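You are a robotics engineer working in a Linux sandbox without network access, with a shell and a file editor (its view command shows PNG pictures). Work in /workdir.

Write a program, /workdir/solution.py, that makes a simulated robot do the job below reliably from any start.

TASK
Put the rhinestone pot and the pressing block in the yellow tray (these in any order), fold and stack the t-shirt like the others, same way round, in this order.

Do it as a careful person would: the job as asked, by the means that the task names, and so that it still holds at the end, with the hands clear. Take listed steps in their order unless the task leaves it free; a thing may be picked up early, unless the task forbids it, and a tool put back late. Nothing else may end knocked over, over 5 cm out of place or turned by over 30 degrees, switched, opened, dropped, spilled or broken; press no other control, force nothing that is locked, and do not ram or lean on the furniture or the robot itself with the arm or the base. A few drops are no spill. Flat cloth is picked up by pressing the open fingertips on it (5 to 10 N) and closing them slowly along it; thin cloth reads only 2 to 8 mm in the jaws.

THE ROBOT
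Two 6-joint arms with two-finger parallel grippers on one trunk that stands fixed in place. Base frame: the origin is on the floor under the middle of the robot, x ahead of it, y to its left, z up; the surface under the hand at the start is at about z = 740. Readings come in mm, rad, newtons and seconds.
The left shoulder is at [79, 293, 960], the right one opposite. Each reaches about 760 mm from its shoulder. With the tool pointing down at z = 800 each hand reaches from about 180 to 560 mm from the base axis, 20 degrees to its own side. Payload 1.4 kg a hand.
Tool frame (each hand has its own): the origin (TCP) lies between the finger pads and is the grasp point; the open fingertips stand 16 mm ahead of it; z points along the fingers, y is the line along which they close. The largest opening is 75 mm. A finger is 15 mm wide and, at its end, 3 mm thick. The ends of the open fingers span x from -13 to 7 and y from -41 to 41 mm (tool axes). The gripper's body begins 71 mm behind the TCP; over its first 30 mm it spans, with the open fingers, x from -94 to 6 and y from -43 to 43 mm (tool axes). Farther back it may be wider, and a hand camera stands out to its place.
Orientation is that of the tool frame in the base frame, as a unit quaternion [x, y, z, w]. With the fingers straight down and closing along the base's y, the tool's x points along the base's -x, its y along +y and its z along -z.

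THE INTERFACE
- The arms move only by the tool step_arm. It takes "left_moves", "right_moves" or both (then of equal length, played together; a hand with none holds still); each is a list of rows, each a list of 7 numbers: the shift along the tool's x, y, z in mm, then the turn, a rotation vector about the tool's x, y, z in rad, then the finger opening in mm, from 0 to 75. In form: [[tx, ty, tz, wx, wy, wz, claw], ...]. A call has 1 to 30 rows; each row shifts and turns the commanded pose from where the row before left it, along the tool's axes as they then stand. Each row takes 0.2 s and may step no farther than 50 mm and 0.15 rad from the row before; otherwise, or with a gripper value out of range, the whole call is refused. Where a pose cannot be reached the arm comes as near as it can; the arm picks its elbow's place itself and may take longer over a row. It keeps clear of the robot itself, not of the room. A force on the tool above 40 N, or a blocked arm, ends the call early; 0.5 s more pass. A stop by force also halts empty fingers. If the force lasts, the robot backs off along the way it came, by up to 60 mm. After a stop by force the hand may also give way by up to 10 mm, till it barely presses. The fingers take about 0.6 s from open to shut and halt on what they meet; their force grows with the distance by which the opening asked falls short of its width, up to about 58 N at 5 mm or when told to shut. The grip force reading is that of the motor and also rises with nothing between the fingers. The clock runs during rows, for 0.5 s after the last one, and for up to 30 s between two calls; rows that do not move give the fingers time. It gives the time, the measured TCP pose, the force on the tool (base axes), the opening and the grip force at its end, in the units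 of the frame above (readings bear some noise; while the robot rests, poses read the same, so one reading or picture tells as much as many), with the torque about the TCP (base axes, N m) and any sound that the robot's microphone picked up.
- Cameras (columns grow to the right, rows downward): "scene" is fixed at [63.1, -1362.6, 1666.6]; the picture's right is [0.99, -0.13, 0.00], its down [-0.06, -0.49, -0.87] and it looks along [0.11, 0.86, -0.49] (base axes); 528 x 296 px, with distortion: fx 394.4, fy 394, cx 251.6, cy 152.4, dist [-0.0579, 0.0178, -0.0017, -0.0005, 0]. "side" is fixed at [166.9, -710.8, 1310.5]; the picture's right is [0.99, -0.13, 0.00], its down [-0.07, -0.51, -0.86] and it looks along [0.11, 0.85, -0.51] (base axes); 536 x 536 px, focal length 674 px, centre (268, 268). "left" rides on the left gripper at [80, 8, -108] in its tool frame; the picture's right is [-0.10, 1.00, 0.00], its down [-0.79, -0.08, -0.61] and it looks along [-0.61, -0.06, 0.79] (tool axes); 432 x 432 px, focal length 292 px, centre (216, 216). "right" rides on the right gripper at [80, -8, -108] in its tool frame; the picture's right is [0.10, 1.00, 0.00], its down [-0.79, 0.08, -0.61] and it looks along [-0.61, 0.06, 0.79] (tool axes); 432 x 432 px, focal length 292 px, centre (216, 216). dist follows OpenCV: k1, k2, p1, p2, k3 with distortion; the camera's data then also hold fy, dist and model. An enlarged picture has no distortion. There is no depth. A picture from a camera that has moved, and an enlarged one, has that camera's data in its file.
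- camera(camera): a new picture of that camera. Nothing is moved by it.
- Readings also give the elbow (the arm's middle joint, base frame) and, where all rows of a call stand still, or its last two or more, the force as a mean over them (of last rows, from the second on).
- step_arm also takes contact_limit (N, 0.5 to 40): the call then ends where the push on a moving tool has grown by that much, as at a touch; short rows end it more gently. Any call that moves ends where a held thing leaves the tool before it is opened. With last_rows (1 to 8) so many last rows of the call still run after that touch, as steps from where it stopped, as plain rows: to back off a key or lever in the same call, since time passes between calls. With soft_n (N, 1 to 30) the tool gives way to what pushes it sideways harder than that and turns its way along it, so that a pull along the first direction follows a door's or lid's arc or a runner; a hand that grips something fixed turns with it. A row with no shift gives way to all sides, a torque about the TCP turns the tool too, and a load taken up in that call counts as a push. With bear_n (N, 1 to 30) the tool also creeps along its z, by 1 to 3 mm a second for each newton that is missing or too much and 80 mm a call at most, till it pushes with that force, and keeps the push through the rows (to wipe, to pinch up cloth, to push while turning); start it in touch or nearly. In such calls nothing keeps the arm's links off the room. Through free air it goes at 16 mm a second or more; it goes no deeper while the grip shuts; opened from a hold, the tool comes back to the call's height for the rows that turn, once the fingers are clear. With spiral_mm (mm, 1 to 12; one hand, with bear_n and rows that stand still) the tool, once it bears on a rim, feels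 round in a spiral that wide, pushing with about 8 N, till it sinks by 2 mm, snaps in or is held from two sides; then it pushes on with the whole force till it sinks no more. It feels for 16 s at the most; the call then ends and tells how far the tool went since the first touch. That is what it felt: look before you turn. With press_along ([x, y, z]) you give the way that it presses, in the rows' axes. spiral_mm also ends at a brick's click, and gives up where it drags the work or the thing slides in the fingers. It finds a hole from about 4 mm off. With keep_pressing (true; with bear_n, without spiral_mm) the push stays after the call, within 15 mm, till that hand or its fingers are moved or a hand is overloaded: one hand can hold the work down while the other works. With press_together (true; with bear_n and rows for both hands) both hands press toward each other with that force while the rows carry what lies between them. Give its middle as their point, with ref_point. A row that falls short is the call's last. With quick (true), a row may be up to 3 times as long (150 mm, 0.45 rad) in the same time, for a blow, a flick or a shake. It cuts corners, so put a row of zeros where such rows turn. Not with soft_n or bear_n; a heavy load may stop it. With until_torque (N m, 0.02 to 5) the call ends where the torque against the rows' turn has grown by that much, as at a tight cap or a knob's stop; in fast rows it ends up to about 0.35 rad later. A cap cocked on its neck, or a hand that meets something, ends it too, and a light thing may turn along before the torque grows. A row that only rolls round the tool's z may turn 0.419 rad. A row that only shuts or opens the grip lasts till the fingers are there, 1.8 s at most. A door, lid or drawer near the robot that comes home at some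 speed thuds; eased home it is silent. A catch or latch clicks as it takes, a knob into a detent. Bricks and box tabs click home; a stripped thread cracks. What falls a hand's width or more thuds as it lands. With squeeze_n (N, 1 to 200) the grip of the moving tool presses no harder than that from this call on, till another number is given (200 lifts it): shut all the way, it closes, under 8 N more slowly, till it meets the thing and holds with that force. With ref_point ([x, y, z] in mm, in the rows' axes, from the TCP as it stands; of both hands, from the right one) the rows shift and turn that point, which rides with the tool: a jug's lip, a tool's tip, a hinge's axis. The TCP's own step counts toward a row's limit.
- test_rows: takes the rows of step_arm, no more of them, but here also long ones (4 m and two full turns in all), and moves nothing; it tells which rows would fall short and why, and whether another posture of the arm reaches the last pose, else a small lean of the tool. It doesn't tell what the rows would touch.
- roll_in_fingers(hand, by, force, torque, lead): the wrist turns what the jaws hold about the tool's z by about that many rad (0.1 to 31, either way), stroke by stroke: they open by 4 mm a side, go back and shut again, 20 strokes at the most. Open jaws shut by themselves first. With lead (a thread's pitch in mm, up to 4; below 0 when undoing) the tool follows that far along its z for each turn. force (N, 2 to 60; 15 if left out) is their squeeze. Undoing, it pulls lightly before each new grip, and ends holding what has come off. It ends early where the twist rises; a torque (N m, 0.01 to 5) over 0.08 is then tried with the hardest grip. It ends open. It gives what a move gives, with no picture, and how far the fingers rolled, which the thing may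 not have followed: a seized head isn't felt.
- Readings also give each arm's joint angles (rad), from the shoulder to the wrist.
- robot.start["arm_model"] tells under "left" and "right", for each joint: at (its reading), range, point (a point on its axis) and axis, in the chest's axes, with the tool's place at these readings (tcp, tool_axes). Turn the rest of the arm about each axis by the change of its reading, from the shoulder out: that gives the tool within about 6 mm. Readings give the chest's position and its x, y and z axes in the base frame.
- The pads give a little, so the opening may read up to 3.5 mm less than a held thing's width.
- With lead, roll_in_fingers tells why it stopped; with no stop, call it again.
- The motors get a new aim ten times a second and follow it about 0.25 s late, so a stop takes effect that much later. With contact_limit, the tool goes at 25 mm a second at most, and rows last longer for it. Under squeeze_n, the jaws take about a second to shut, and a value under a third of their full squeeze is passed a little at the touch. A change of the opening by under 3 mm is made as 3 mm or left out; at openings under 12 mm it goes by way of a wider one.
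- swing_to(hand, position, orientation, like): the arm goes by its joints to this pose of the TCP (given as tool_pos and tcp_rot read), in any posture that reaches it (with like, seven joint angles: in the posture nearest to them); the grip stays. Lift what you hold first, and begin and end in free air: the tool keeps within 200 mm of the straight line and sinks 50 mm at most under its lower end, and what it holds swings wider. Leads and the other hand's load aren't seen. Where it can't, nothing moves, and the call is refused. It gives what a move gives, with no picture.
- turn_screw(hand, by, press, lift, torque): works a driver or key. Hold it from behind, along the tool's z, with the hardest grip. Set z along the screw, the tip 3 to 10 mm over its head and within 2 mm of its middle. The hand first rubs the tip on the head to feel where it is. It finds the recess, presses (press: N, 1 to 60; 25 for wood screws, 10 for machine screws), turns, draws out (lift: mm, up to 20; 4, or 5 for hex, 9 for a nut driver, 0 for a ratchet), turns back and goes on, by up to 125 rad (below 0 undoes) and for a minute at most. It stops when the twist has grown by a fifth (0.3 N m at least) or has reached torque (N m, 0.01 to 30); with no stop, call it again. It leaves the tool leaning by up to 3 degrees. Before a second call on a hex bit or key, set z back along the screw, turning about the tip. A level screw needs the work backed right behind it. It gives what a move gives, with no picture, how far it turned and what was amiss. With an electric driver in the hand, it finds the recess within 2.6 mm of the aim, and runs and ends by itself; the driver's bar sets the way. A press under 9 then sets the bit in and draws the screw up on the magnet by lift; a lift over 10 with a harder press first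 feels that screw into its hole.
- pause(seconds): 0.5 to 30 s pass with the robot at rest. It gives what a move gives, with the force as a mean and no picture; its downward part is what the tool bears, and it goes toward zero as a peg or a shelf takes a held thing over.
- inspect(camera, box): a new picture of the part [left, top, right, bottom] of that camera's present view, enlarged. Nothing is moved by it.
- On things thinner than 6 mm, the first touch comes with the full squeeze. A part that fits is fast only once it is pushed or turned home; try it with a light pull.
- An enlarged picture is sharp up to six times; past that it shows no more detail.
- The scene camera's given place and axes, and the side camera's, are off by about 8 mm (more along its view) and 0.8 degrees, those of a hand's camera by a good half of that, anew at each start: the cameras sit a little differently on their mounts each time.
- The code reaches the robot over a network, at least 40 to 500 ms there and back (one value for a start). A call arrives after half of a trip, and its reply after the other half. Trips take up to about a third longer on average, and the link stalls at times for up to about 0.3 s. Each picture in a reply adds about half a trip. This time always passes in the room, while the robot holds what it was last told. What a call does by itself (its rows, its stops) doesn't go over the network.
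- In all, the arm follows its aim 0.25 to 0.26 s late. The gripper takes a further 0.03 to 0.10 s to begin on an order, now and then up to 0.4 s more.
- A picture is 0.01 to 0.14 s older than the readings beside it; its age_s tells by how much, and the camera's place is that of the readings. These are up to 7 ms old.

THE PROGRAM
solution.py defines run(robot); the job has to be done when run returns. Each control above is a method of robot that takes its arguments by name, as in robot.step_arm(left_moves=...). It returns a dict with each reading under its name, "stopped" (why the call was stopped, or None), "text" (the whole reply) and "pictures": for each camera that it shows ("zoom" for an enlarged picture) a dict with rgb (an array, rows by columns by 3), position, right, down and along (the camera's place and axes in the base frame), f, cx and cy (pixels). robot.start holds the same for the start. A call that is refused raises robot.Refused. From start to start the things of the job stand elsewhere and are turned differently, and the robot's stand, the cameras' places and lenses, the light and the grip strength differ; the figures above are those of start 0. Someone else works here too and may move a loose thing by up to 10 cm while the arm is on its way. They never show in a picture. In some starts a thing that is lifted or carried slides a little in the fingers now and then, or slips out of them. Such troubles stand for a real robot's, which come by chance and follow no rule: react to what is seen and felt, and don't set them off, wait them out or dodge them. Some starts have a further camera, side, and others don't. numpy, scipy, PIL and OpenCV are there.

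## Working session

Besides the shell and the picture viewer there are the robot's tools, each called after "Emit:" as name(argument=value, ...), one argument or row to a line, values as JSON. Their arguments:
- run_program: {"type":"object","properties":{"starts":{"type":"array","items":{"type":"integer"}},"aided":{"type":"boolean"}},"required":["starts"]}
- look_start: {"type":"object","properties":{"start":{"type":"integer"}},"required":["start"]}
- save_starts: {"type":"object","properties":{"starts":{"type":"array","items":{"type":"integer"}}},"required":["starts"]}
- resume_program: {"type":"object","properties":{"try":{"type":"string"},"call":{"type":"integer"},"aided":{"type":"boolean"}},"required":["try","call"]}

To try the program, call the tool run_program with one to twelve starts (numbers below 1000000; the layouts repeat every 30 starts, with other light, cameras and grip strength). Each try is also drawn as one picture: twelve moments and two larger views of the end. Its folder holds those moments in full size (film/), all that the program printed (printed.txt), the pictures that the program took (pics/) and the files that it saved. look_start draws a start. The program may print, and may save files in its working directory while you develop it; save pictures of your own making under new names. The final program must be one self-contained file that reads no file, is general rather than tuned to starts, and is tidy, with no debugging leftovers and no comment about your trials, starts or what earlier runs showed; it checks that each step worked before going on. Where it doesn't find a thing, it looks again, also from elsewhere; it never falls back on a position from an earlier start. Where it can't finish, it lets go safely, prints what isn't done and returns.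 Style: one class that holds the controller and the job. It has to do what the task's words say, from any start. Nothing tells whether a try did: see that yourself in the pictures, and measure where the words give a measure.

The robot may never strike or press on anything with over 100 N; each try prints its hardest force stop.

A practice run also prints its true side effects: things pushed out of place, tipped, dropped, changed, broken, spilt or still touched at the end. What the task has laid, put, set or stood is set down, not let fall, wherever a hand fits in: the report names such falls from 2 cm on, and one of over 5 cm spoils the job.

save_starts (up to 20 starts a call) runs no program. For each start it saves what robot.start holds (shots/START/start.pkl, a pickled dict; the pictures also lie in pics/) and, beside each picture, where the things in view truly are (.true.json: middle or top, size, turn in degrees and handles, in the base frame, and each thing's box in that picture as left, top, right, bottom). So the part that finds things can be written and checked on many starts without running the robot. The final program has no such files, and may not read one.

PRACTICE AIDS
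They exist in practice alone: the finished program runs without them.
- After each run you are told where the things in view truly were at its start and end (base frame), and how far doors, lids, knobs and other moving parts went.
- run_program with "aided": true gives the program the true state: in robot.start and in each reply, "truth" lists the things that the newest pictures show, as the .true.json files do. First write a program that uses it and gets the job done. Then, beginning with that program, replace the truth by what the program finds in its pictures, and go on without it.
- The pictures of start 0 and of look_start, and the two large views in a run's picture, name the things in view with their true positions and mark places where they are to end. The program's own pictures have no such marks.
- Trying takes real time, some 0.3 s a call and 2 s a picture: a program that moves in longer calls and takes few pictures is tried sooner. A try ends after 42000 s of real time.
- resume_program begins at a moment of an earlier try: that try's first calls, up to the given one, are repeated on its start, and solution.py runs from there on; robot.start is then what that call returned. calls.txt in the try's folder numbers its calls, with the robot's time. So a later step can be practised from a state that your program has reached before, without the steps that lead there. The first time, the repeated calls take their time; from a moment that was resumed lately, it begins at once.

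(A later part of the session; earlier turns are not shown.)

View /workdir/v.png

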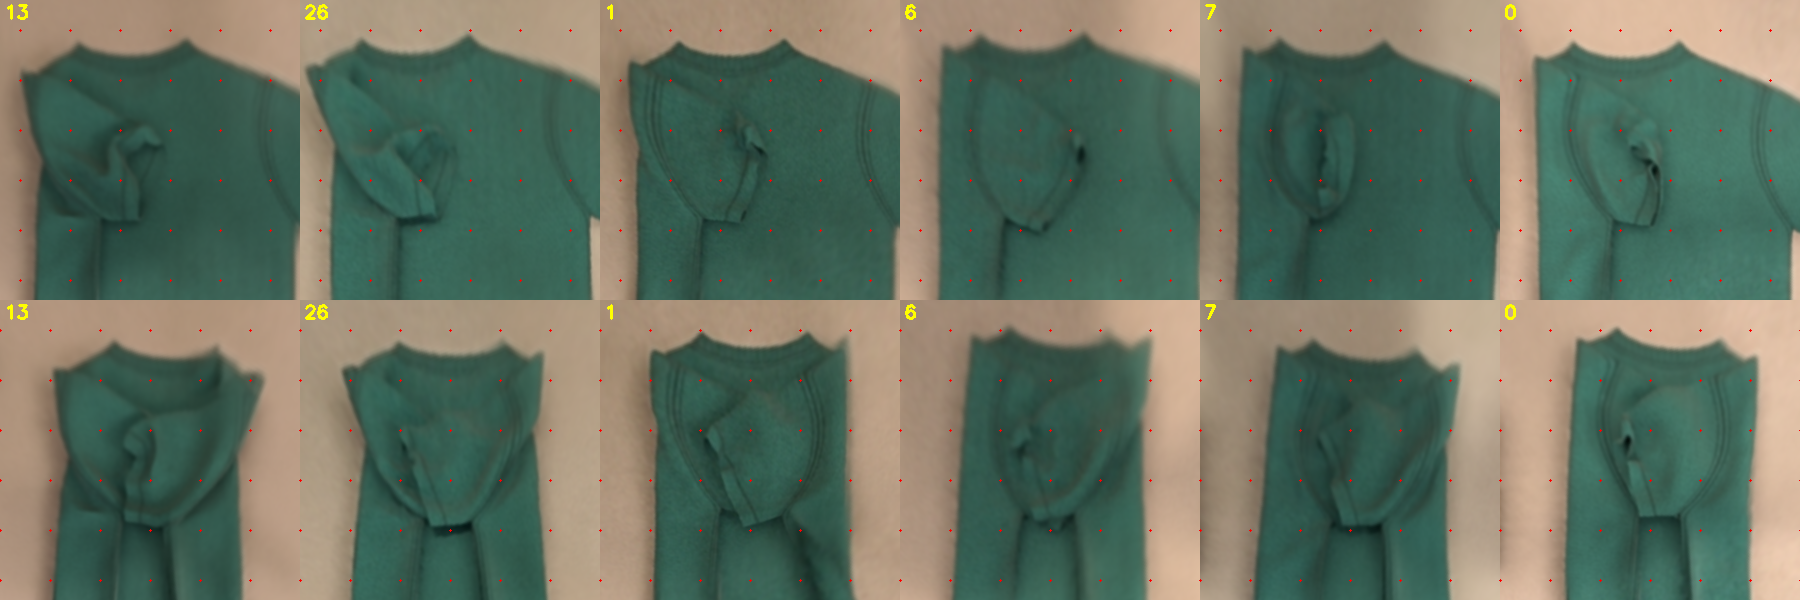

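```bash
cd /workdir && ls && wc -l core.py dev.py lib.py t.py t_full11.py && cat core.py
```

```text
a1.py
a2.py
a3.py
a4.py
a5.py
cal.pkl
cal.py
cal2.py
chk.py
col.pkl
core.py
core_v1.py
dev.py
fitcol.py
fitcol2.py
kin.py
kp.py
lay.py
lib.py
m0.png
m15.png
mont.py
o1.py
o2.py
o3.py
off.py
pics
piles.pkl
queue.txt
runs
sh.py
shots
show.py
solution.py
start0
t.py
t_fold1.py
t_full11.py
tips.py
tops.py
v.png
vis.py
  470 core.py
   62 dev.py
  126 lib.py
   82 t.py
  143 t_full11.py
  883 total
import cv2
import numpy as np
from numpy import radians as rad
from scipy.optimize import least_squares
from scipy.spatial import cKDTree
from scipy.spatial.transform import Rotation

HANDS = ("left", "right")
SIDE = {"left": 1, "right": -1}
OTHER = {"left": "right", "right": "left"}
JOINTS = [0, 1, 3, 4, 5, 6]
UP = np.array([0.0, 0.0, 1.0])
TABLE = 740.0
TIP = np.array([-3.0, 0.0, 16.0])
LAG = np.array([0.004, 0.014, 0.014, 0.010, 0.012, 0.011])
STIFFNESS = np.array([80.0, 80.0, 80.0, 10.0, 10.0, 10.0])
FINGERTIPS = np.array([[4.5, -39.3, 16.0], [4.5, 39.3, 16.0]])
# Spheres that cover an arm: link (upper arm, forearm, wrist, tool), centre and radius; the last two are the fingers.
HULL = np.array([(0, 200, 0, 0, 45), (0, 275, 0, 0, 65), (1, 58, -45, 0, 65), (1, 145, -25, 0, 38), (1, 200, -11, 0, 40),
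                 (1, 245, 0, 0, 51), (2, 31, 3, 0, 45), (2, 95, -22, 0, 38), (3, -45, 0, -154, 35), (3, -45, 0, -110, 33),
                 (3, -80, -42, -64, 18), (3, -80, 42, -64, 18), (3, -8, -50, -66, 18), (3, -8, 50, -66, 18),
                 (3, 20, 0, -118, 14), (3, 55, 0, -118, 14), (3, 90, 0, -118, 20), (3, -30, 0, -35, 24), (3, -3, 0, 0, 20)])
HALF_SHIRT = np.array([(0, 167), (262, 167), (247, 206), (337, 262), (347, 257), (382, 198),
                       (409, 142), (440, 66), (452, 54), (441, 35), (436, 15)], float)
SHIRT = np.vstack([HALF_SHIRT, HALF_SHIRT[::-1] * [1, -1]])


def rot(vector):
    return cv2.Rodrigues(np.asarray(vector, float))[0]


def rotvec(matrix):
    return Rotation.from_matrix(matrix).as_rotvec()


def norm(vector):
    return float(np.linalg.norm(vector))


def heading(angle):
    return np.array([np.cos(angle), np.sin(angle), 0.0])


def wrap(angle, period=2 * np.pi):
    return (angle + period / 2) % period - period / 2


def tool(yaw=0.0, tilt=0.0, roll=0.0):
    """Fingers down and rolled, then leant by tilt so that they point toward the bearing yaw."""
    return rot(yaw * UP) @ rot([0, -tilt, 0]) @ rot(roll * UP) @ np.diag([-1.0, 1.0, -1.0])


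def blend(a, b, share):
    return a @ rot(rotvec(a.T @ b) * share)


def placed(points, pose):
    """Plane points given in the frame pose = (x, y, angle), in the base frame."""
    return np.asarray(points, float) @ rot(pose[2] * UP)[:2, :2].T + pose[:2]


def local(points, pose):
    return (np.asarray(points, float)[..., :2] - pose[:2]) @ rot(pose[2] * UP)[:2, :2]


def block_gap(block, points):
    """Distances of points from a block (pose, half sizes, top), and the ways in which they grow."""
    pose, half, top = block
    flat = local(points, pose)
    beyond = np.c_[np.abs(flat) - half, points[:, 2] - top]
    away = np.where(beyond.max(1, keepdims=True) > 0, np.maximum(beyond, 0), beyond == beyond.max(1, keepdims=True))
    away /= np.linalg.norm(away, axis=1)[:, None]
    return (away * beyond).sum(1), (away * np.c_[np.sign(flat), np.ones(len(flat))]) @ rot(pose[2] * UP).T


def outline_points(polygon):
    """Points a millimetre apart along a clockwise polygon, with their outward normals."""
    points, normals = [], []
    for a, b in zip(polygon, np.roll(polygon, -1, 0)):
        n = int(norm(b - a)) + 1
        points.append(a + (b - a) * ((np.arange(n) + 0.5) / n)[:, None])
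        normals.append(np.tile([a[1] - b[1], b[0] - a[0]], (n, 1)) / norm(b - a))
    return np.vstack(points), np.vstack(normals)


def project(view, points):
    q = (points - view["position"]) @ view["axes"]
    depth = np.where(q[..., 2:] > 1, q[..., 2:], np.nan)
    return view["centre"] + view["f"] * q[..., :2] / depth


def ground(view, pixels, z):
    rays = np.c_[(pixels - view["centre"]) / view["f"], np.ones(len(pixels))] @ view["axes"].T
    return view["position"] + rays * ((z - view["position"][2]) / np.minimum(rays[:, 2], -1e-3))[:, None]


def tealness(rgb):
    return (rgb[..., 1] - rgb[..., 0]) / (rgb[..., 1] + rgb[..., 0] + 12)


class Core:
    def __init__(self, robot):
        self.robot = robot
        self.now = robot.start
        self.model, self.error, self.aim, self.joints, self.drag, self.width, self.hidden = ({} for _ in range(7))
        self.blocks = dict(stand=(np.zeros(3), (158, 450), 880), table=(np.zeros(3), (2000, 2000), TABLE))
        for hand in HANDS:
            self.load_model(hand, robot.start["arm_model"][hand])
            self.blocks[hand] = np.r_[self.model[hand]["points"][0, :2], 0], (58, 50), 970
            self.error[hand] = np.zeros(12)
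            self.width[hand] = min(75.0, self.now[hand + "_width"])
            self.resync(hand)

    # ---- kinematics

    def load_model(self, hand, model):
        chest = np.array(self.now["chest position"])
        axes = np.array(model["axis"])[JOINTS]
        limits = np.array(model["range"])[JOINTS] + [0.05, -0.05]
        limits[2, 0] = 0.4
        self.model[hand] = dict(
            at=np.array(model["at"])[JOINTS], limits=limits, points=np.array(model["point"])[JOINTS] + chest,
            axes=axes / np.linalg.norm(axes, axis=1)[:, None], tcp=np.array(model["tcp"]) + chest,
            tool=Rotation.from_matrix(np.array(model["tool_axes"]).T).as_matrix())

    def forward(self, hand, q):
        """TCP, tool axes, joint places and joint axes at the angles q."""
        m = self.model[hand]
        turn, shift, points, axes = np.eye(3), np.zeros(3), [], []
        for point, axis, angle in zip(m["points"], m["axes"], q - m["at"]):
            points.append(turn @ point + shift)
            axes.append(turn @ axis)
            turn = turn @ rot(axis * angle)
            shift = points[-1] - turn @ point
        return turn @ m["tcp"] + shift, turn @ m["tool"], np.array(points), np.array(axes)

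    def fingertips(self, hand, q):
        """Where the middle between the fingertips truly is at the readings q, and the tool's axes."""
        p, axes = self.forward(hand, q + self.error[hand][:6])[:2]
        return p + axes @ TIP, axes

    def read_joints(self, hand):
        return np.array(self.now[hand + "_joint angles"])[JOINTS]

    def pose(self, hand):
        return self.fingertips(hand, self.read_joints(hand))

    def goal(self, hand):
        return self.fingertips(hand, self.joints[hand])

    def force(self, hand):
        return np.array(self.now.get(hand + "_mean force", self.now[hand + "_ft_force"]))

    def arrange(self, wishes, seeds=None, firm=1.0, turning=25.0, level=0.0):
        """Joints that put the fingertips at the wished places, clear of everything, with the tool
        turned as nearly as wished; and by how many mm that fails."""
        q = {**self.joints, **(seeds or {})}
        link, radius = HULL[:, 0].astype(int), HULL[:, 4]
        moved = np.arange(6) <= np.array([1, 2, 3, 5])[link][:, None]
        low, high = np.vstack([self.model[hand]["limits"] for hand in HANDS]).T
        free = np.repeat([hand in wishes for hand in HANDS], 6)
        x = np.clip(np.r_[q["left"], q["right"]], low, high)
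        for _ in range(80):
            rows, wants, centres, rates, fault = [], [], [], [], 0.0
            for n, hand in enumerate(HANDS):
                p, axes, points, spins = self.forward(hand, x[6 * n:6 * n + 6] + self.error[hand][:6])
                own = np.eye(12)[6 * n:6 * n + 6]
                along = points[2:5] - points[1:4]
                along /= np.linalg.norm(along, axis=1)[:, None]
                frames = np.r_[np.stack([along, np.cross(spins[1:4], along), spins[1:4]], -1), [axes]]
                centre = np.einsum("kij,kj->ki", frames[link], HULL[:, 1:4]) + np.r_[points[1:4], [p]][link]
                rate = np.einsum("kji,jm->kim", np.cross(spins, centre[:, None] - points) * moved[..., None], own)
                centres.append(centre)
                rates.append(rate)
                if hand not in wishes:
                    continue
                tip = p + axes @ TIP
                miss = wishes[hand][0] - tip
                rows += [firm * np.cross(spins, tip - points).T @ own, turning * spins.T @ own,
                         level * np.cross(spins, axes[:, 1]).T[2:] @ own]
                wants += [firm * miss, turning * rotvec(wishes[hand][1] @ axes.T), [-level * axes[2, 1]]]
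                fault = max(fault, firm * norm(miss))
                for name, block in self.blocks.items():
                    gap, away = block_gap(block, centre)
                    lack = np.where(np.arange(len(gap)) < len(gap) - 2 * (name != "stand"), radius + 12 - gap, 0)
                    rows.append(np.einsum("ki,kim->km", away, rate)[lack > 0])
                    wants.append(lack[lack > 0])
                    fault = max(fault, lack.max())
            apart = centres[0][:, None] - centres[1]
            distance = np.linalg.norm(apart, axis=-1)
            lack = radius[:, None] + radius + 22 - distance
            i, j = np.nonzero(lack > 0)
            rows.append(np.einsum("ki,kim->km", apart[i, j] / distance[i, j, None], rates[0][i] - rates[1][j]))
            wants.append(lack[i, j])
            jac, want = np.vstack(rows), np.concatenate(wants)
            fault = max(fault, lack.max())
            slope = jac.T @ want
            jac = jac * (free & ~((x <= low) & (slope < 0)) & ~((x >= high) & (slope > 0)))
            step = np.linalg.solve(jac.T @ jac + 400 * np.eye(12), jac.T @ want)
            x, before = np.clip(x + step * 0.12 / max(0.12, np.abs(step).max()), low, high), x
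            if norm(x - before) < 4e-4:
                break
        return {hand: x[6 * n:6 * n + 6] for n, hand in enumerate(HANDS) if hand in wishes}, fault

    def home(self, hands):
        return {hand: self.model[hand]["at"] for hand in hands}

    # ---- moving

    def resync(self, hand):
        self.joints[hand] = self.read_joints(hand)
        self.aim[hand] = self.forward(hand, self.joints[hand])[:2]
        self.drag[hand] = np.zeros(6)

    def anchor(self, hand):
        """After a move that was cut short, make the commanded pose a known one again."""
        self.resync(hand)
        try:
            self.now = self.robot.swing_to(hand=hand, position=list(self.now[hand + "_tool_pos"]),
                                           orientation=list(self.now[hand + "_tcp_rot"]),
                                           like=list(self.now[hand + "_joint angles"]))
        except self.robot.Refused as e:
            self.say('   REFUSED', e)

    def send(self, tracks, **options):
        """Play (joints, opening, push) samples, with joint friction and give fed forward."""
        poses = {}
        for hand, track in tracks.items():
            poses[hand] = [(*self.aim[hand], self.width[hand])]
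            for q, width, push in track:
                self.drag[hand] = np.clip(self.drag[hand] + (q - self.joints[hand]) / 0.006, -1, 1)
                self.joints[hand] = q
                p, axes, points, spins = self.forward(hand, q)
                torque = np.cross(spins, p + axes @ TIP - points) @ (-push * UP) / 1000
                aim = q + LAG * self.drag[hand] + torque / STIFFNESS
                limits = self.model[hand]["limits"] + [-0.04, 0.04]
                poses[hand].append((*self.forward(hand, np.clip(aim, *limits.T))[:2], width))
            self.aim[hand], self.width[hand] = poses[hand][-1][:2], poses[hand][-1][2]
        rows = {hand: [] for hand in tracks}
        for i in range(len(next(iter(tracks.values())))):
            legs = {hand: (path[i], path[i + 1]) for hand, path in poses.items()}
            parts = 1 + int(max(max(norm(b[0] - a[0]) / 49, norm(rotvec(a[1].T @ b[1])) / 0.147)
                                for a, b in legs.values()))
            for hand, (a, b) in legs.items():
                turn = rotvec(a[1].T @ b[1]) / parts
                for k in range(parts):
                    shift = (a[1] @ rot(turn * k)).T @ (b[0] - a[0]) / parts
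                    rows[hand].append([float(x) for x in (*shift, *turn, np.clip(b[2], 0, 75))])
        for first in range(0, len(next(iter(rows.values()))), 30):
            self.now = self.robot.step_arm(**{hand + "_moves": rows[hand][first:first + 30] for hand in rows}, **options)
            if self.now["stopped"] or "short" in self.now["text"]:
                self.trouble = self.now["text"]
                for hand in rows:
                    self.anchor(hand)
                return False
        return True

    def follow(self, paths, firm=1.0, turning=25.0, **options):
        """Run along (fingertip place, axes, opening, push) samples, one per row."""
        tracks, q = {hand: [] for hand in paths}, None
        for samples in zip(*paths.values()):
            wishes = dict(zip(paths, samples))
            q, fault = self.arrange(wishes, q, firm, turning, getattr(self, "level", 0))
            if fault > 5: self.say('   FAULT', round(fault), [w[0].round() for w in wishes.values()])
            for hand, wish in wishes.items():
                tracks[hand].append((q[hand], *wish[2:]))
        return self.send(tracks, **options)

    def line(self, targets, step=30.0, rows=1, rest=0, push=(0.0, 0.0), **options):
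        """Straight lines to (fingertip place, axes, opening); None keeps a part as it is."""
        ends = {}
        for hand, target in targets.items():
            start = (*self.goal(hand), self.width[hand])
            end = [a if b is None else b for a, b in zip(start, target)]
            ends[hand] = start, end
            rows = max(rows, int(norm(end[0] - start[0]) / step) + 1, int(norm(rotvec(start[1].T @ end[1])) / 0.11) + 1)
        shares = np.r_[np.arange(1, rows + 1) / rows, np.ones(rest)]
        return self.follow({
            hand: [(a[0] + (b[0] - a[0]) * t, blend(a[1], b[1], t), a[2] + (b[2] - a[2]) * t,
                    push[0] + (push[1] - push[0]) * t) for t in shares] for hand, (a, b) in ends.items()}, **options)

    def travel(self, targets, rest=2, **options):
        """Move through free air by the joints, giving way where the arms would come too close."""
        wishes = {hand: (np.array(p, float), axes) for hand, (p, axes, _) in targets.items()}
        ends, fault = self.arrange(wishes, self.home(wishes))
        if fault > 5: self.say('   FAULT goal', round(fault), [w[0].round() for w in wishes.values()])
        rows = 1 + int(max(max(np.abs(q - self.joints[hand]).max() / 0.12, norm(wishes[hand][0] - self.goal(hand)[0]) / 42)
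                           for hand, q in ends.items()))
        tracks, q = {hand: [] for hand in ends}, None
        for t in np.r_[np.arange(1, rows + 1) / rows, np.ones(rest)]:
            between = {hand: self.joints[hand] + (end - self.joints[hand]) * t for hand, end in ends.items()}
            q, fault = self.arrange({hand: self.fingertips(hand, between[hand]) for hand in ends}, q or between, 0.15)
            if fault > 10: self.say('   FAULT way', round(fault))
            for hand, (_, _, width) in targets.items():
                tracks[hand].append((q[hand] if t < 1 else ends[hand], self.width[hand] if width is None else width, 0.0))
        return self.send(tracks, **options)

    # ---- seeing

    def look(self, hand):
        return self.view(hand, self.robot.camera(camera=hand)["pictures"][hand])

    def view(self, hand, picture):
        """A hand camera's picture with the camera's place in the tool frame, as it is read."""
        p = np.array(self.now[hand + "_tool_pos"])
        axes = Rotation.from_quat(self.now[hand + "_tcp_rot"]).as_matrix()
        view = dict(hand=hand, q=self.read_joints(hand), f=picture["f"],
                    rgb=cv2.GaussianBlur(picture["rgb"].astype(np.float32), (0, 0), 0.8),
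                    centre=np.array([picture["cx"], picture["cy"]]) - 0.5,
                    mount=axes.T @ (picture["position"] - p),
                    mount_axes=axes.T @ np.array([picture[k] for k in ("right", "down", "along")]).T)
        return self.locate(view, self.error[hand])

    def mounted(self, view, error):
        return dict(view, position=view["mount"] + view["mount_axes"] @ error[6:9],
                    axes=view["mount_axes"] @ rot(error[9:]))

    def locate(self, view, error):
        p, axes = self.forward(view["hand"], view["q"] + error[:6])[:2]
        view = self.mounted(view, error)
        return dict(view, position=p + axes @ view["position"], axes=axes @ view["axes"])

    def find_fingers(self, views):
        """The pixels that the open gripper hides in every view, and its two fingertips."""
        score = np.max([np.maximum(v["rgb"].max(-1) / (0.62 * np.percentile(v["rgb"][..., 1], 90)),
                                   tealness(v["rgb"]) / 0.1) for v in views], 0)
        mask = cv2.morphologyEx((score < 1).astype(np.uint8), cv2.MORPH_OPEN, np.ones((2, 2)))
        mask[:150] = 0
        labels = cv2.connectedComponents(mask)[1]
        tips = []
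        for left, right in ((90, 216), (216, 340)):
            count = np.bincount(labels[260:300, left:right].ravel())
            count[0] = 0
            ys, xs = np.nonzero(labels[:300, left:right] == count.argmax())
            tips.append((xs[ys < ys.min() + 4].mean() + left, ys.min()))
        return cv2.dilate(mask, np.ones((7, 7))) > 0, np.array(tips)

    def cloth_edges(self, view):
        """Pixels where cloth ends against the table, and pixels just outside them."""
        rgb = view["rgb"]
        mask = cv2.morphologyEx((tealness(rgb) > 0.09).astype(np.uint8), cv2.MORPH_OPEN, np.ones((3, 3)))
        found = [np.zeros((0, 4))]
        for contour in cv2.findContours(mask, cv2.RETR_EXTERNAL, cv2.CHAIN_APPROX_NONE)[0]:
            if len(contour) > 60:
                c = contour[:, 0].astype(float)
                along = np.roll(c, -3, 0) - np.roll(c, 3, 0)
                out = along[:, ::-1] * [-1, 1] / (np.linalg.norm(along, axis=1)[:, None] + 1e-9)
                probe = np.round(c + 5 * out).astype(int)
                inside = (probe >= 0).all(1) & (probe < mask.shape[::-1]).all(1)
                c, out, (x, y) = c[inside], out[inside], probe[inside].T
                free = ~self.hidden[view["hand"]][y, x] & (rgb[y, x, 0] > 0.7 * np.median(rgb[..., 1][mask > 0]))
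                found.append(np.c_[c + 0.6 * out, c + 2 * out][free])
        return np.split(np.vstack(found), 2, axis=1)

    def cloth_map(self, views, z, cell):
        """Top view of the table: +1 where the views show cloth, -1 where they don't, 0 where unseen."""
        xs, ys = np.arange(100, 900, cell), np.arange(-800, 600, cell)
        grid = np.stack([*np.meshgrid(xs, ys, indexing="ij"), np.full((len(xs), len(ys)), z)], -1)
        total, count = 0, 0
        for view in views:
            vote = np.where(tealness(view["rgb"]) > 0.1, 1, -1) * ~self.hidden[view["hand"]]
            pixels = np.nan_to_num(project(view, grid), nan=-9).astype(np.float32)
            vote = cv2.remap(vote.astype(np.float32), pixels, None, cv2.INTER_NEAREST)
            total, count = total + vote, count + np.abs(vote)
        return (total / np.maximum(count, 1)).astype(np.float32), np.array([xs[0], ys[0]])

    def match(self, views, polygon, angles, z=TABLE + 3, near=None, radius=1e4, cell=5.0):
        """The pose at which the polygon best covers the cloth seen, and how well (1 at best)."""
        seen, corner = self.cloth_map(views, z, cell)
        middle = (polygon.min(0) + polygon.max(0)) / 2
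        half = int(np.linalg.norm(polygon - middle, axis=1).max() / cell) + 8
        best = (-np.inf, None)
        for angle in angles:
            shape = np.zeros((2 * half + 1,) * 2, np.uint8)
            corners = placed(polygon - middle, np.array([0, 0, angle])) / cell + half
            cv2.fillPoly(shape, [np.round(corners[:, ::-1] * 16).astype(np.int32)], 1, shift=4)
            kernel = 2.0 * shape - cv2.dilate(shape, np.ones((9, 9)))
            score = cv2.filter2D(seen, -1, kernel.astype(np.float32), borderType=cv2.BORDER_CONSTANT)
            score /= np.abs(kernel).sum()
            places = np.stack(np.indices(score.shape), -1) * cell + corner
            if near is not None:
                score[np.linalg.norm(places - near, axis=-1) > radius] = -1
            at = np.unravel_index(score.argmax(), score.shape)
            if score[at] > best[0]:
                best = score[at], np.r_[placed(-middle, np.r_[places[at], angle]), angle]
        return best[1], float(best[0])

    def calibrate(self, views, tips, shirt):
        """Fit joint offsets, camera mounts and the shirt's pose to its outline in all views."""
        points, normals = outline_points(SHIRT)
        tree = cKDTree(np.c_[points, 30 * normals])
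        edges = [[e[::max(1, len(e) // 90)] for e in self.cloth_edges(v)] for v in views]
        spread = np.r_[rad([0.7, 0.8, 1.2, 2.5, 2.0, 3.0]), 3, 3, 8, rad([0.5, 0.5, 0.5])]
        spread = np.r_[spread, spread, 60, 60, 0.15]

        def unpack(x):
            x = x * spread
            errors = dict(left=x[:12], right=x[12:24])
            return errors, shirt + x[24:], [self.locate(v, errors[v["hand"]]) for v in views]

        def pair(x, gate):
            _, pose, located = unpack(x)
            pairs = []
            for view, (edge, outside) in zip(located, edges):
                a, b = (local(ground(view, e, TABLE + 3), pose) for e in (edge, outside))
                distance, index = tree.query(np.c_[a, 30 * (b - a) / np.linalg.norm(b - a, axis=1)[:, None]])
                pairs.append((edge[distance < gate], index[distance < gate]))
            return pairs

        def misfit(x, pairs):
            errors, pose, located = unpack(x)
            gaps = []
            for view, (edge, index) in zip(located, pairs):
                seen = ground(view, edge, TABLE + 3)
                gap = ((local(seen, pose) - points[index]) * normals[index]).sum(1)
                gaps.append(gap * view["f"] / np.linalg.norm(seen - view["position"], axis=1))
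            return np.concatenate(gaps), errors

        def residual(x, pairs, scale):
            gaps, errors = misfit(x, pairs)
            parts = [x, np.sign(gaps) * np.sqrt(np.log1p((gaps / scale) ** 2)) * 0.6]
            for hand in tips:
                view = self.mounted(next(v for v in views if v["hand"] == hand), errors[hand])
                parts.append((project(view, FINGERTIPS) - tips[hand]).ravel() / 1.2)
            return np.concatenate(parts)

        x = np.zeros(27)
        for gate, scale in ((70, 15), (50, 10), (35, 6), (25, 3), (18, 2), (15, 1.5)):
            pairs = pair(x, gate)
            x = least_squares(residual, x, args=(pairs, scale), max_nfev=5).x
        self.error, pose, _ = unpack(x)
        return pose, float(np.median(np.abs(misfit(x, pairs)[0])))

    def viewpoint(self, hand, target, yaw, height=1130.0):
        """A pose from which the hand's camera has the table point target ahead of the fingers."""
        for z in np.arange(height, 940, -20.0):
            for tilt in rad([0, 8, 16, 24]):
                axes = tool(yaw, tilt)
                sight = axes @ [-0.36, 0, 0.93]
                p = np.r_[target, TABLE] + sight * (z - TABLE) / sight[2] - axes @ ([80, 0, -108] - TIP)
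                if p[0] > 215 and self.arrange({hand: (p, axes)}, self.home([hand]), turning=200)[1] < 1:
                    return p, axes, 75.0
        return None

    def parked(self, hand):
        return np.array([260.0, 400.0 * SIDE[hand] - 50, 945.0]), tool(), 75.0

    def survey(self):
        views = [self.view(hand, self.robot.start["pictures"][hand]) for hand in HANDS]
        self.travel({"left": ([300, 200, 985], tool(rad(-25)), 75), "right": ([300, -300, 985], tool(rad(15)), 75)})
        views += [self.look(hand) for hand in HANDS]
        for hand in HANDS:
            self.hidden[hand] = self.find_fingers([v for v in views if v["hand"] == hand])[0]
        shirt, score = self.match(views, SHIRT, rad(np.arange(-30, 31, 5)))
        self.say('coarse', shirt.round(2), score)
        for hand in HANDS:
            s = SIDE[hand]
            self.travel({OTHER[hand]: self.parked(OTHER[hand])}, rest=0)
            for spot, yaw, height in (((250, 170), 15, 1130), ((150, 120), -75, 1050), ((330, 60), -35, 1100), ((290, 190), -20, 980)):
                pose = self.viewpoint(hand, placed(np.array(spot) * [1, s], shirt), rad(yaw * s), height)
                if pose is not None:
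                    self.travel({hand: pose})
                    views.append(self.look(hand))
                else: self.say('no view', hand, spot)
        tips = {}
        for hand in HANDS:
            self.hidden[hand], tips[hand] = self.find_fingers([v for v in views if v["hand"] == hand])
        self.shirt, fit = self.calibrate(views, tips, shirt)
        self.say('shirt', self.shirt.round(3), 'fit', round(fit, 2))
        self.views = [self.locate(v, self.error[v["hand"]]) for v in views]
```

```bash
cd /workdir && cat dev.py lib.py
```

```text
import time,pickle,os,re
def ypr(R):
    z=R[:,2]; return np.degrees([np.arctan2(-R[0,1],R[1,1]),np.arctan2(z[0],-z[2]),np.arctan2(z[1],-z[2])]).round().astype(int)
class DevMixin:
    def __init__(s,robot):
        s.t0=time.time(); s.f=open('log.txt','w'); s.n=0; s.truth=robot.start.get('truth',[]); s.calls=0
        super().__init__(robot)
    def say(s,*a): print(*a,file=s.f,flush=True)
    def send(s,tracks,**k):
        import inspect
        names=[f.function for f in inspect.stack()[1:6] if f.function not in('follow','line','travel','send','run','<module>')]
        goal={h:s.fingertips(h,t[-1][0]) for h,t in tracks.items()}; s.trouble=None
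        ok=super().send(tracks,**k)
        extra=[l for l in (s.trouble or s.now['text']).split('\n') if not l.startswith(('left_','right_','chest','clock','left joints','right joints'))]
        if extra: s.say('   TEXT',str(extra).replace('out of reach, approached as far as the arm can',''))
        for h in tracks:
            p,R=s.pose(h)
            s.say(f"[{time.time()-s.t0:.0f}s c{s.now['clock']}] {names[0] if names else ''} {h[0]} p{p.round(0)} err{(p-goal[h][0]).round(0)} ypr{ypr(R)} F{s.force(h).round(1)} w{s.now[h+'_width']} g{s.now[h+'_finger_force']} {s.now['stopped'] or ''}".replace('. ',' ').replace('.]',']'))
        return ok
    def look(s,hand):
        r=s.robot.camera(camera=hand); s.truth=r.get('truth',s.truth); s.n+=1
        v=s.view(hand,r['pictures'][hand])
        pickle.dump(dict(v,rgb=r['pictures'][hand]['rgb'],truth=s.truth,now={k:x for k,x in s.now.items() if k not in('pictures','text','arm_model')}),open(f'v{s.n:02d}_{hand}.pkl','wb'))
        s.dump()
        return v
    def dump(s):
        pickle.dump({k:v for k,v in s.__dict__.items() if k in ('model','error','hidden','shirt','pile','packet','blocks','joints','aim','drag','width')},open('state.pkl','wb'))
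    def thing(s,name):
        for x in s.truth:
            if x['name']==name and 'centre' in x: return x
    def shot(s,tag,cam=None,at=None,r=330):
        for c in ([cam] if cam else ['side']):
            cams=getattr(s,'cams',None) or s.robot.start['pictures']; pic=cams.get(c) or cams['scene']
            P=np.r_[at if at is not None else placed([230,0],s.shirt),780]
            q=(P-pic['position'])@np.array([pic['right'],pic['down'],pic['along']]).T
            u=np.array([pic['cx'],pic['cy']])+pic['f']*q[:2]/q[2]; k=pic['f']*r/q[2]; H,W=pic['rgb'].shape[:2]
            box=[int(max(0,u[0]-k)),int(max(0,u[1]-k)),int(min(W,u[0]+k)),int(min(H,u[1]+k))]
            try: rep=s.robot.inspect(camera=c,box=box)
            except Exception as e: s.say('shot',e); return
            s.truth=rep.get('truth',s.truth); s.n+=1
            cv2.imwrite(f's{s.n:02d}_{tag}.png',rep['pictures']['zoom']['rgb'][...,::-1])
            t=s.thing('teal t-shirt')
            if t: s.say('  TRUTH',tag,t['centre'],[[int(v) for v in c] for c in t['own_corners']],t.get('neck'),'top',t['top_z'],'open',t['lies_open'])
    def top(s,tag,hand='right',spot=None,yaw=None):
        s.travel({OTHER[hand]:s.parked(OTHER[hand])},rest=0)
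        spot=placed([215,0],s.shirt) if spot is None else np.array(spot,float)
        b=spot-[60,300*SIDE[hand]]
        pose=s.viewpoint(hand,spot,np.arctan2(b[1],b[0])*0.5 if yaw is None else yaw)
        s.travel({hand:pose}); v=s.look(hand); s.save_top(tag,v,spot); s.logtruth(tag); return v
    def save_top(s,tag,v,spot,z=745,r=300):
        X,Y=np.meshgrid(spot[0]+np.arange(r,-r,-1.),spot[1]+np.arange(r,-r,-1.),indexing='ij')
        px=np.nan_to_num(project(v,np.stack([X,Y,X*0+z],-1)),nan=-9).astype(np.float32)
        im=cv2.remap(v['rgb'],px,None,cv2.INTER_CUBIC).clip(0,255).astype(np.uint8)
        for k in range(-250,251,50):
            for j in range(-250,251,50): cv2.circle(im,(r+k,r+j),1,(255,0,0),-1)
        s.n+=1; cv2.imwrite(f't{s.n:02d}_{tag}.png',im[...,::-1])
    def logtruth(s,tag):
        t=s.thing('teal t-shirt')
        if t: s.say('  TRUTH',tag,t['centre'],[[int(v) for v in c] for c in t['own_corners']],t.get('neck'),'top',t['top_z'],'open',t['lies_open'])
START=int(re.search(r'start(\d+)',os.getcwd()).group(1)) if 'start' in os.getcwd() else 0
class X(DevMixin,Core):
    def boundary(s,views,z):
        found=[]
        for view in views:
            a,b=(ground(view,e,z)[:,:2] for e in s.cloth_edges(view))
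            found.append(np.c_[a,(b-a)/np.linalg.norm(b-a,axis=1)[:,None]])
        return np.vstack(found)
    def align(s,edge,points,normals,pose):
        tree=cKDTree(np.c_[points,30*normals])
        for gate in (45,35,25,18,14,12):
            distance,index=tree.query(np.c_[local(edge,pose),30*local(edge[:,2:],pose*[0,0,1])])
            seen,index=edge[distance<gate],index[distance<gate]
            pose=least_squares(lambda x:((local(seen,x)-points[index])*normals[index]).sum(1),pose,loss='cauchy',f_scale=gate/6,x_scale=[1,1,0.005]).x
        return pose
    def border(s,edge,pose,axis,sign,near,span,gate=45):
        p,n=local(edge,pose),local(edge[:,2:],pose*[0,0,1])
        t=(p[:,1-axis]-span[0])/(span[1]-span[0])
        use=(sign*n[:,axis]>0.7)&(t>0)&(t<1)&(np.abs(p[:,axis]-near)<gate)
        if use.sum()<25: return np.array([near,near],float)
        t,v=t[use],p[use,axis]
        return least_squares(lambda x:x[0]*(1-t)+x[1]*t-v,[np.median(v)]*2,loss='soft_l1',f_scale=3).x
    def scan(s,tag,spots):
        views=[]
        for hand,spot in spots:
            b=spot-[60,300*SIDE[hand]]
            s.travel({OTHER[hand]:s.parked(OTHER[hand])},rest=0)
            s.travel({hand:s.viewpoint(hand,spot,np.arctan2(b[1],b[0])*0.5)}); views.append(s.look(hand))
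        s.save_mosaic(tag,views,np.mean([p for _,p in spots],0)); s.logtruth(tag); return views
    def save_mosaic(s,tag,views,spot,z=748,r=300):
        X,Y=np.meshgrid(spot[0]+np.arange(r,-r,-1.),spot[1]+np.arange(r,-r,-1.),indexing='ij'); tot=0;cnt=1e-9
        for v in views:
            px=np.nan_to_num(project(v,np.stack([X,Y,X*0+z],-1)),nan=-9).astype(np.float32)
            w=cv2.distanceTransform(np.pad(~s.hidden[v['hand']],1).astype(np.uint8),cv2.DIST_L2,3)[1:-1,1:-1]**4
            w=cv2.remap(w,px,None,cv2.INTER_LINEAR)[...,None]; tot=tot+w*cv2.remap(v['rgb'],px,None,cv2.INTER_CUBIC); cnt=cnt+w
        im=(tot/cnt).clip(0,255).astype(np.uint8)
        for k in range(-250,251,50):
            for j in range(-250,251,50): cv2.circle(im,(r+k,r+j),1,(255,0,0),-1)
        s.n+=1; cv2.imwrite(f't{s.n:02d}_{tag}.png',im[...,::-1])
    def pinch(s,grips,opening,level=300,push=5,height=0):
        q,fault=s.arrange({h:(np.r_[p,TABLE+3],a) for h,(p,a) in grips.items()},s.home(grips),level=level)
        R={h:s.fingertips(h,q[h])[1] for h in q}
        at={h:np.r_[grips[h][0],TABLE+height+10*abs(R[h][2,0])] for h in q}
        s.travel({h:(at[h]+60*UP,R[h],opening) for h in at},rest=0)
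        s.line({h:(at[h]+12*UP,R[h],None) for h in at},step=20,rest=1)
        s.line({h:(at[h]+2*UP,R[h],None) for h in at},rows=3,rest=2,push=(0,push))
        before={h:s.pose(h) for h in at}
        s.line({h:(None,None,0.0) for h in at},rows=3,push=(push,push))
        return before
    def side(s,sd,line,goal_y):
        own='left' if sd>0 else 'right'; oth=OTHER[own]; opening=40
        held={own:np.array([325,222*sd]),oth:np.array([max(35,262-s.shirt[0]),137*sd])}
        before=s.pinch({h:(placed(m+[0,sd*opening/2],s.shirt),tool(s.shirt[2],rad(25 if h==own else 0))) for h,m in held.items()},opening)
        now={h:s.pose(h)[0] for h in held}; R0={h:s.goal(h)[1] for h in held}
        mat={h:local(p-sd*a[:,1]*opening/2,s.shirt) for h,(p,a) in before.items()}
        s.say('  mat',{h:mat[h].round() for h in mat},'now',{h:local(now[h],s.shirt).round() for h in held})
        shift=np.mean([now[h][:2]-placed(mat[h],s.shirt) for h in held],0)
        s.shirt=s.shirt+np.r_[shift,0]
        drag=max(0,sd*(goal_y-s.shirt[1])); out=heading(s.shirt[2]+sd*np.pi/2)
        def spot(h,v,z): return np.r_[placed([mat[h][0],sd*v],s.shirt),TABLE+4+z]
        v={h:sd*mat[h][1] for h in held}; f={h:np.interp(mat[h][0],[0,430],line) for h in held}; r={h:v[h]-f[h] for h in held}
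        if drag>10:
            lift={h:0.6*v[h] for h in held}
            s.line({h:(spot(h,v[h]-0.6*lift[h],lift[h]),R0[h],None) for h in held})
            s.shirt=s.shirt+np.r_[out[:2]*drag,0]
            s.line({h:(spot(h,v[h]-0.36*lift[h],lift[h]),R0[h],None) for h in held},step=20,rest=1)
            s.shot('drag'); s.say('  want',s.shirt.round(2))
            first=rad(80)
        else: first=rad(30)
        def at(h,th): return spot(h,f[h]+r[h]*np.cos(th),0.8*r[h]*np.sin(th)+9*th/np.pi)
        s.line({h:(at(h,first),R0[h],None) for h in held},rows=2)
        R1={own:R0[own],oth:rot(heading(s.shirt[2])*sd*rad(30))@R0[oth]}
        ts=np.r_[np.linspace(0,1,11)[1:],1]
        s.follow({h:[(at(h,first+(np.pi-first)*t),blend(R0[h],R1[h],min(1,1.3*t)),0.0,0.0) for t in ts] for h in held})
        s.line({h:(None,None,30.0) for h in held})
        s.line({h:(s.goal(h)[0]+45*UP-45*s.goal(h)[1][:,2],None,None) for h in held},step=25)
        s.travel({h:s.parked(h) for h in held},rest=0)
    def halve(s,V):
        opening=40; th=s.shirt[2]; ahead=heading(th)
        grips={h:(placed([opening/2-7,SIDE[h]*V['v']],s.shirt),tool(th-SIDE[h]*np.pi/2,rad(30))) for h in HANDS}
        before=s.pinch(grips,opening); s.shot('hem')
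        u={h:local(before[h][0],s.shirt)[0]+opening/2 for h in HANDS}; R0={h:s.goal(h)[1] for h in HANDS}
        s.say('  mat',u,'now',{h:local(s.pose(h)[0],s.shirt).round() for h in HANDS})
        def spot(h,a,z): return np.r_[placed([a,SIDE[h]*V['v']],s.shirt),TABLE+4+z]
        s.line({h:(spot(h,u[h]+10,70),R0[h],None) for h in HANDS})
        s.shirt=s.shirt+np.r_[ahead[:2]*(150-s.shirt[0]),0]
        s.line({h:(spot(h,u[h]+80,170),R0[h],None) for h in HANDS},step=20,rest=1)
        s.shot('pull'); s.say('  want',s.shirt.round(2))
        s.line({h:(spot(h,250,165),R0[h],None) for h in HANDS})
        s.line({h:(spot(h,345,105),R0[h],None) for h in HANDS})
        s.line({h:(spot(h,440-u[h],22),R0[h],None) for h in HANDS},step=25,rest=1); s.shot('half')
        s.line({h:(None,None,30.0) for h in HANDS})
        s.line({h:(s.goal(h)[0]+30*UP+15*ahead-40*s.goal(h)[1][:,2],None,None) for h in HANDS},step=25)
        s.travel({h:s.parked(h) for h in HANDS},rest=0)
    def stack(s,V):
        h='right'; th=s.packet[2]; ahead=heading(th); opening=V['open']
        def lean(yaw,tilt,roll): return tool(yaw,rad(tilt),rad(roll))
        R0=lean(th,V['lean'],90)
        s.pinch({h:(placed([opening/2*np.cos(rad(V['lean']))-8,0],s.packet),R0)},opening,level=0,height=0)
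        s.shot('edge',at=s.packet[:2],r=200)
        p=s.goal(h)[0]
        s.line({h:(p+50*UP+15*ahead,None,None)})
        s.line({h:(p+255*UP+40*ahead,lean(th,15,90),None)}); s.shot('hang',at=s.packet[:2])
        psi=s.pile[2]
        mid=np.r_[400,-300,1035]
        a=s.goal(h)[0]; n=28
        s.follow({h:[(a+(mid-a)*min(1,2*t),lean(th+(psi-th)*t,15+10*t,90-180*t),0.0,0.0) for t in np.arange(1,n+1)/n]})
        def spot(a,z): return np.r_[placed([a,0],s.pile),782+z]
        s.line({h:(spot(100,255),lean(psi,45,-90),None)},rest=2); s.shot('over',at=s.pile[:2])
        s.line({h:(spot(100,205),lean(psi,45,-90),None)},step=20)
        s.line({h:(spot(-20,100),lean(psi,40,-90),None)},step=20); s.shot('lay',at=s.pile[:2])
        s.line({h:(spot(-95,18),lean(psi,35,-90),None)},step=20,rest=2); s.shot('laid',at=s.pile[:2])
        s.line({h:(None,None,40.0)})
        s.line({h:(s.goal(h)[0]-50*s.goal(h)[1][:,2]-15*heading(psi),None,None)},step=20)
        s.line({h:(s.goal(h)[0]+70*UP,None,None)})
def resumed(robot,folder):
    d=X.__new__(X); d.t0=time.time(); d.f=open('log.txt','w'); d.n=0; d.truth=robot.start.get('truth',[]); d.robot=robot
    d.__dict__.update(pickle.load(open(f'/workdir/runs/{folder}/state.pkl','rb')))
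    d.now=robot.pause(seconds=0.5)
    d.cams=pickle.load(open(f'/workdir/shots/{START}/start.pkl','rb'))['pictures']
    for h in HANDS: d.width[h]=min(75.,d.now[h+'_width']); d.anchor(h)
    return d
def pop():
    import fcntl
    with open('/workdir/queue.txt','r+') as f:
        fcntl.flock(f,fcntl.LOCK_EX); L=f.read().strip().split('\n'); f.seek(0); f.truncate(); f.write('\n'.join(L[1:])+'\n')
    return eval('dict('+L[0]+')')
```

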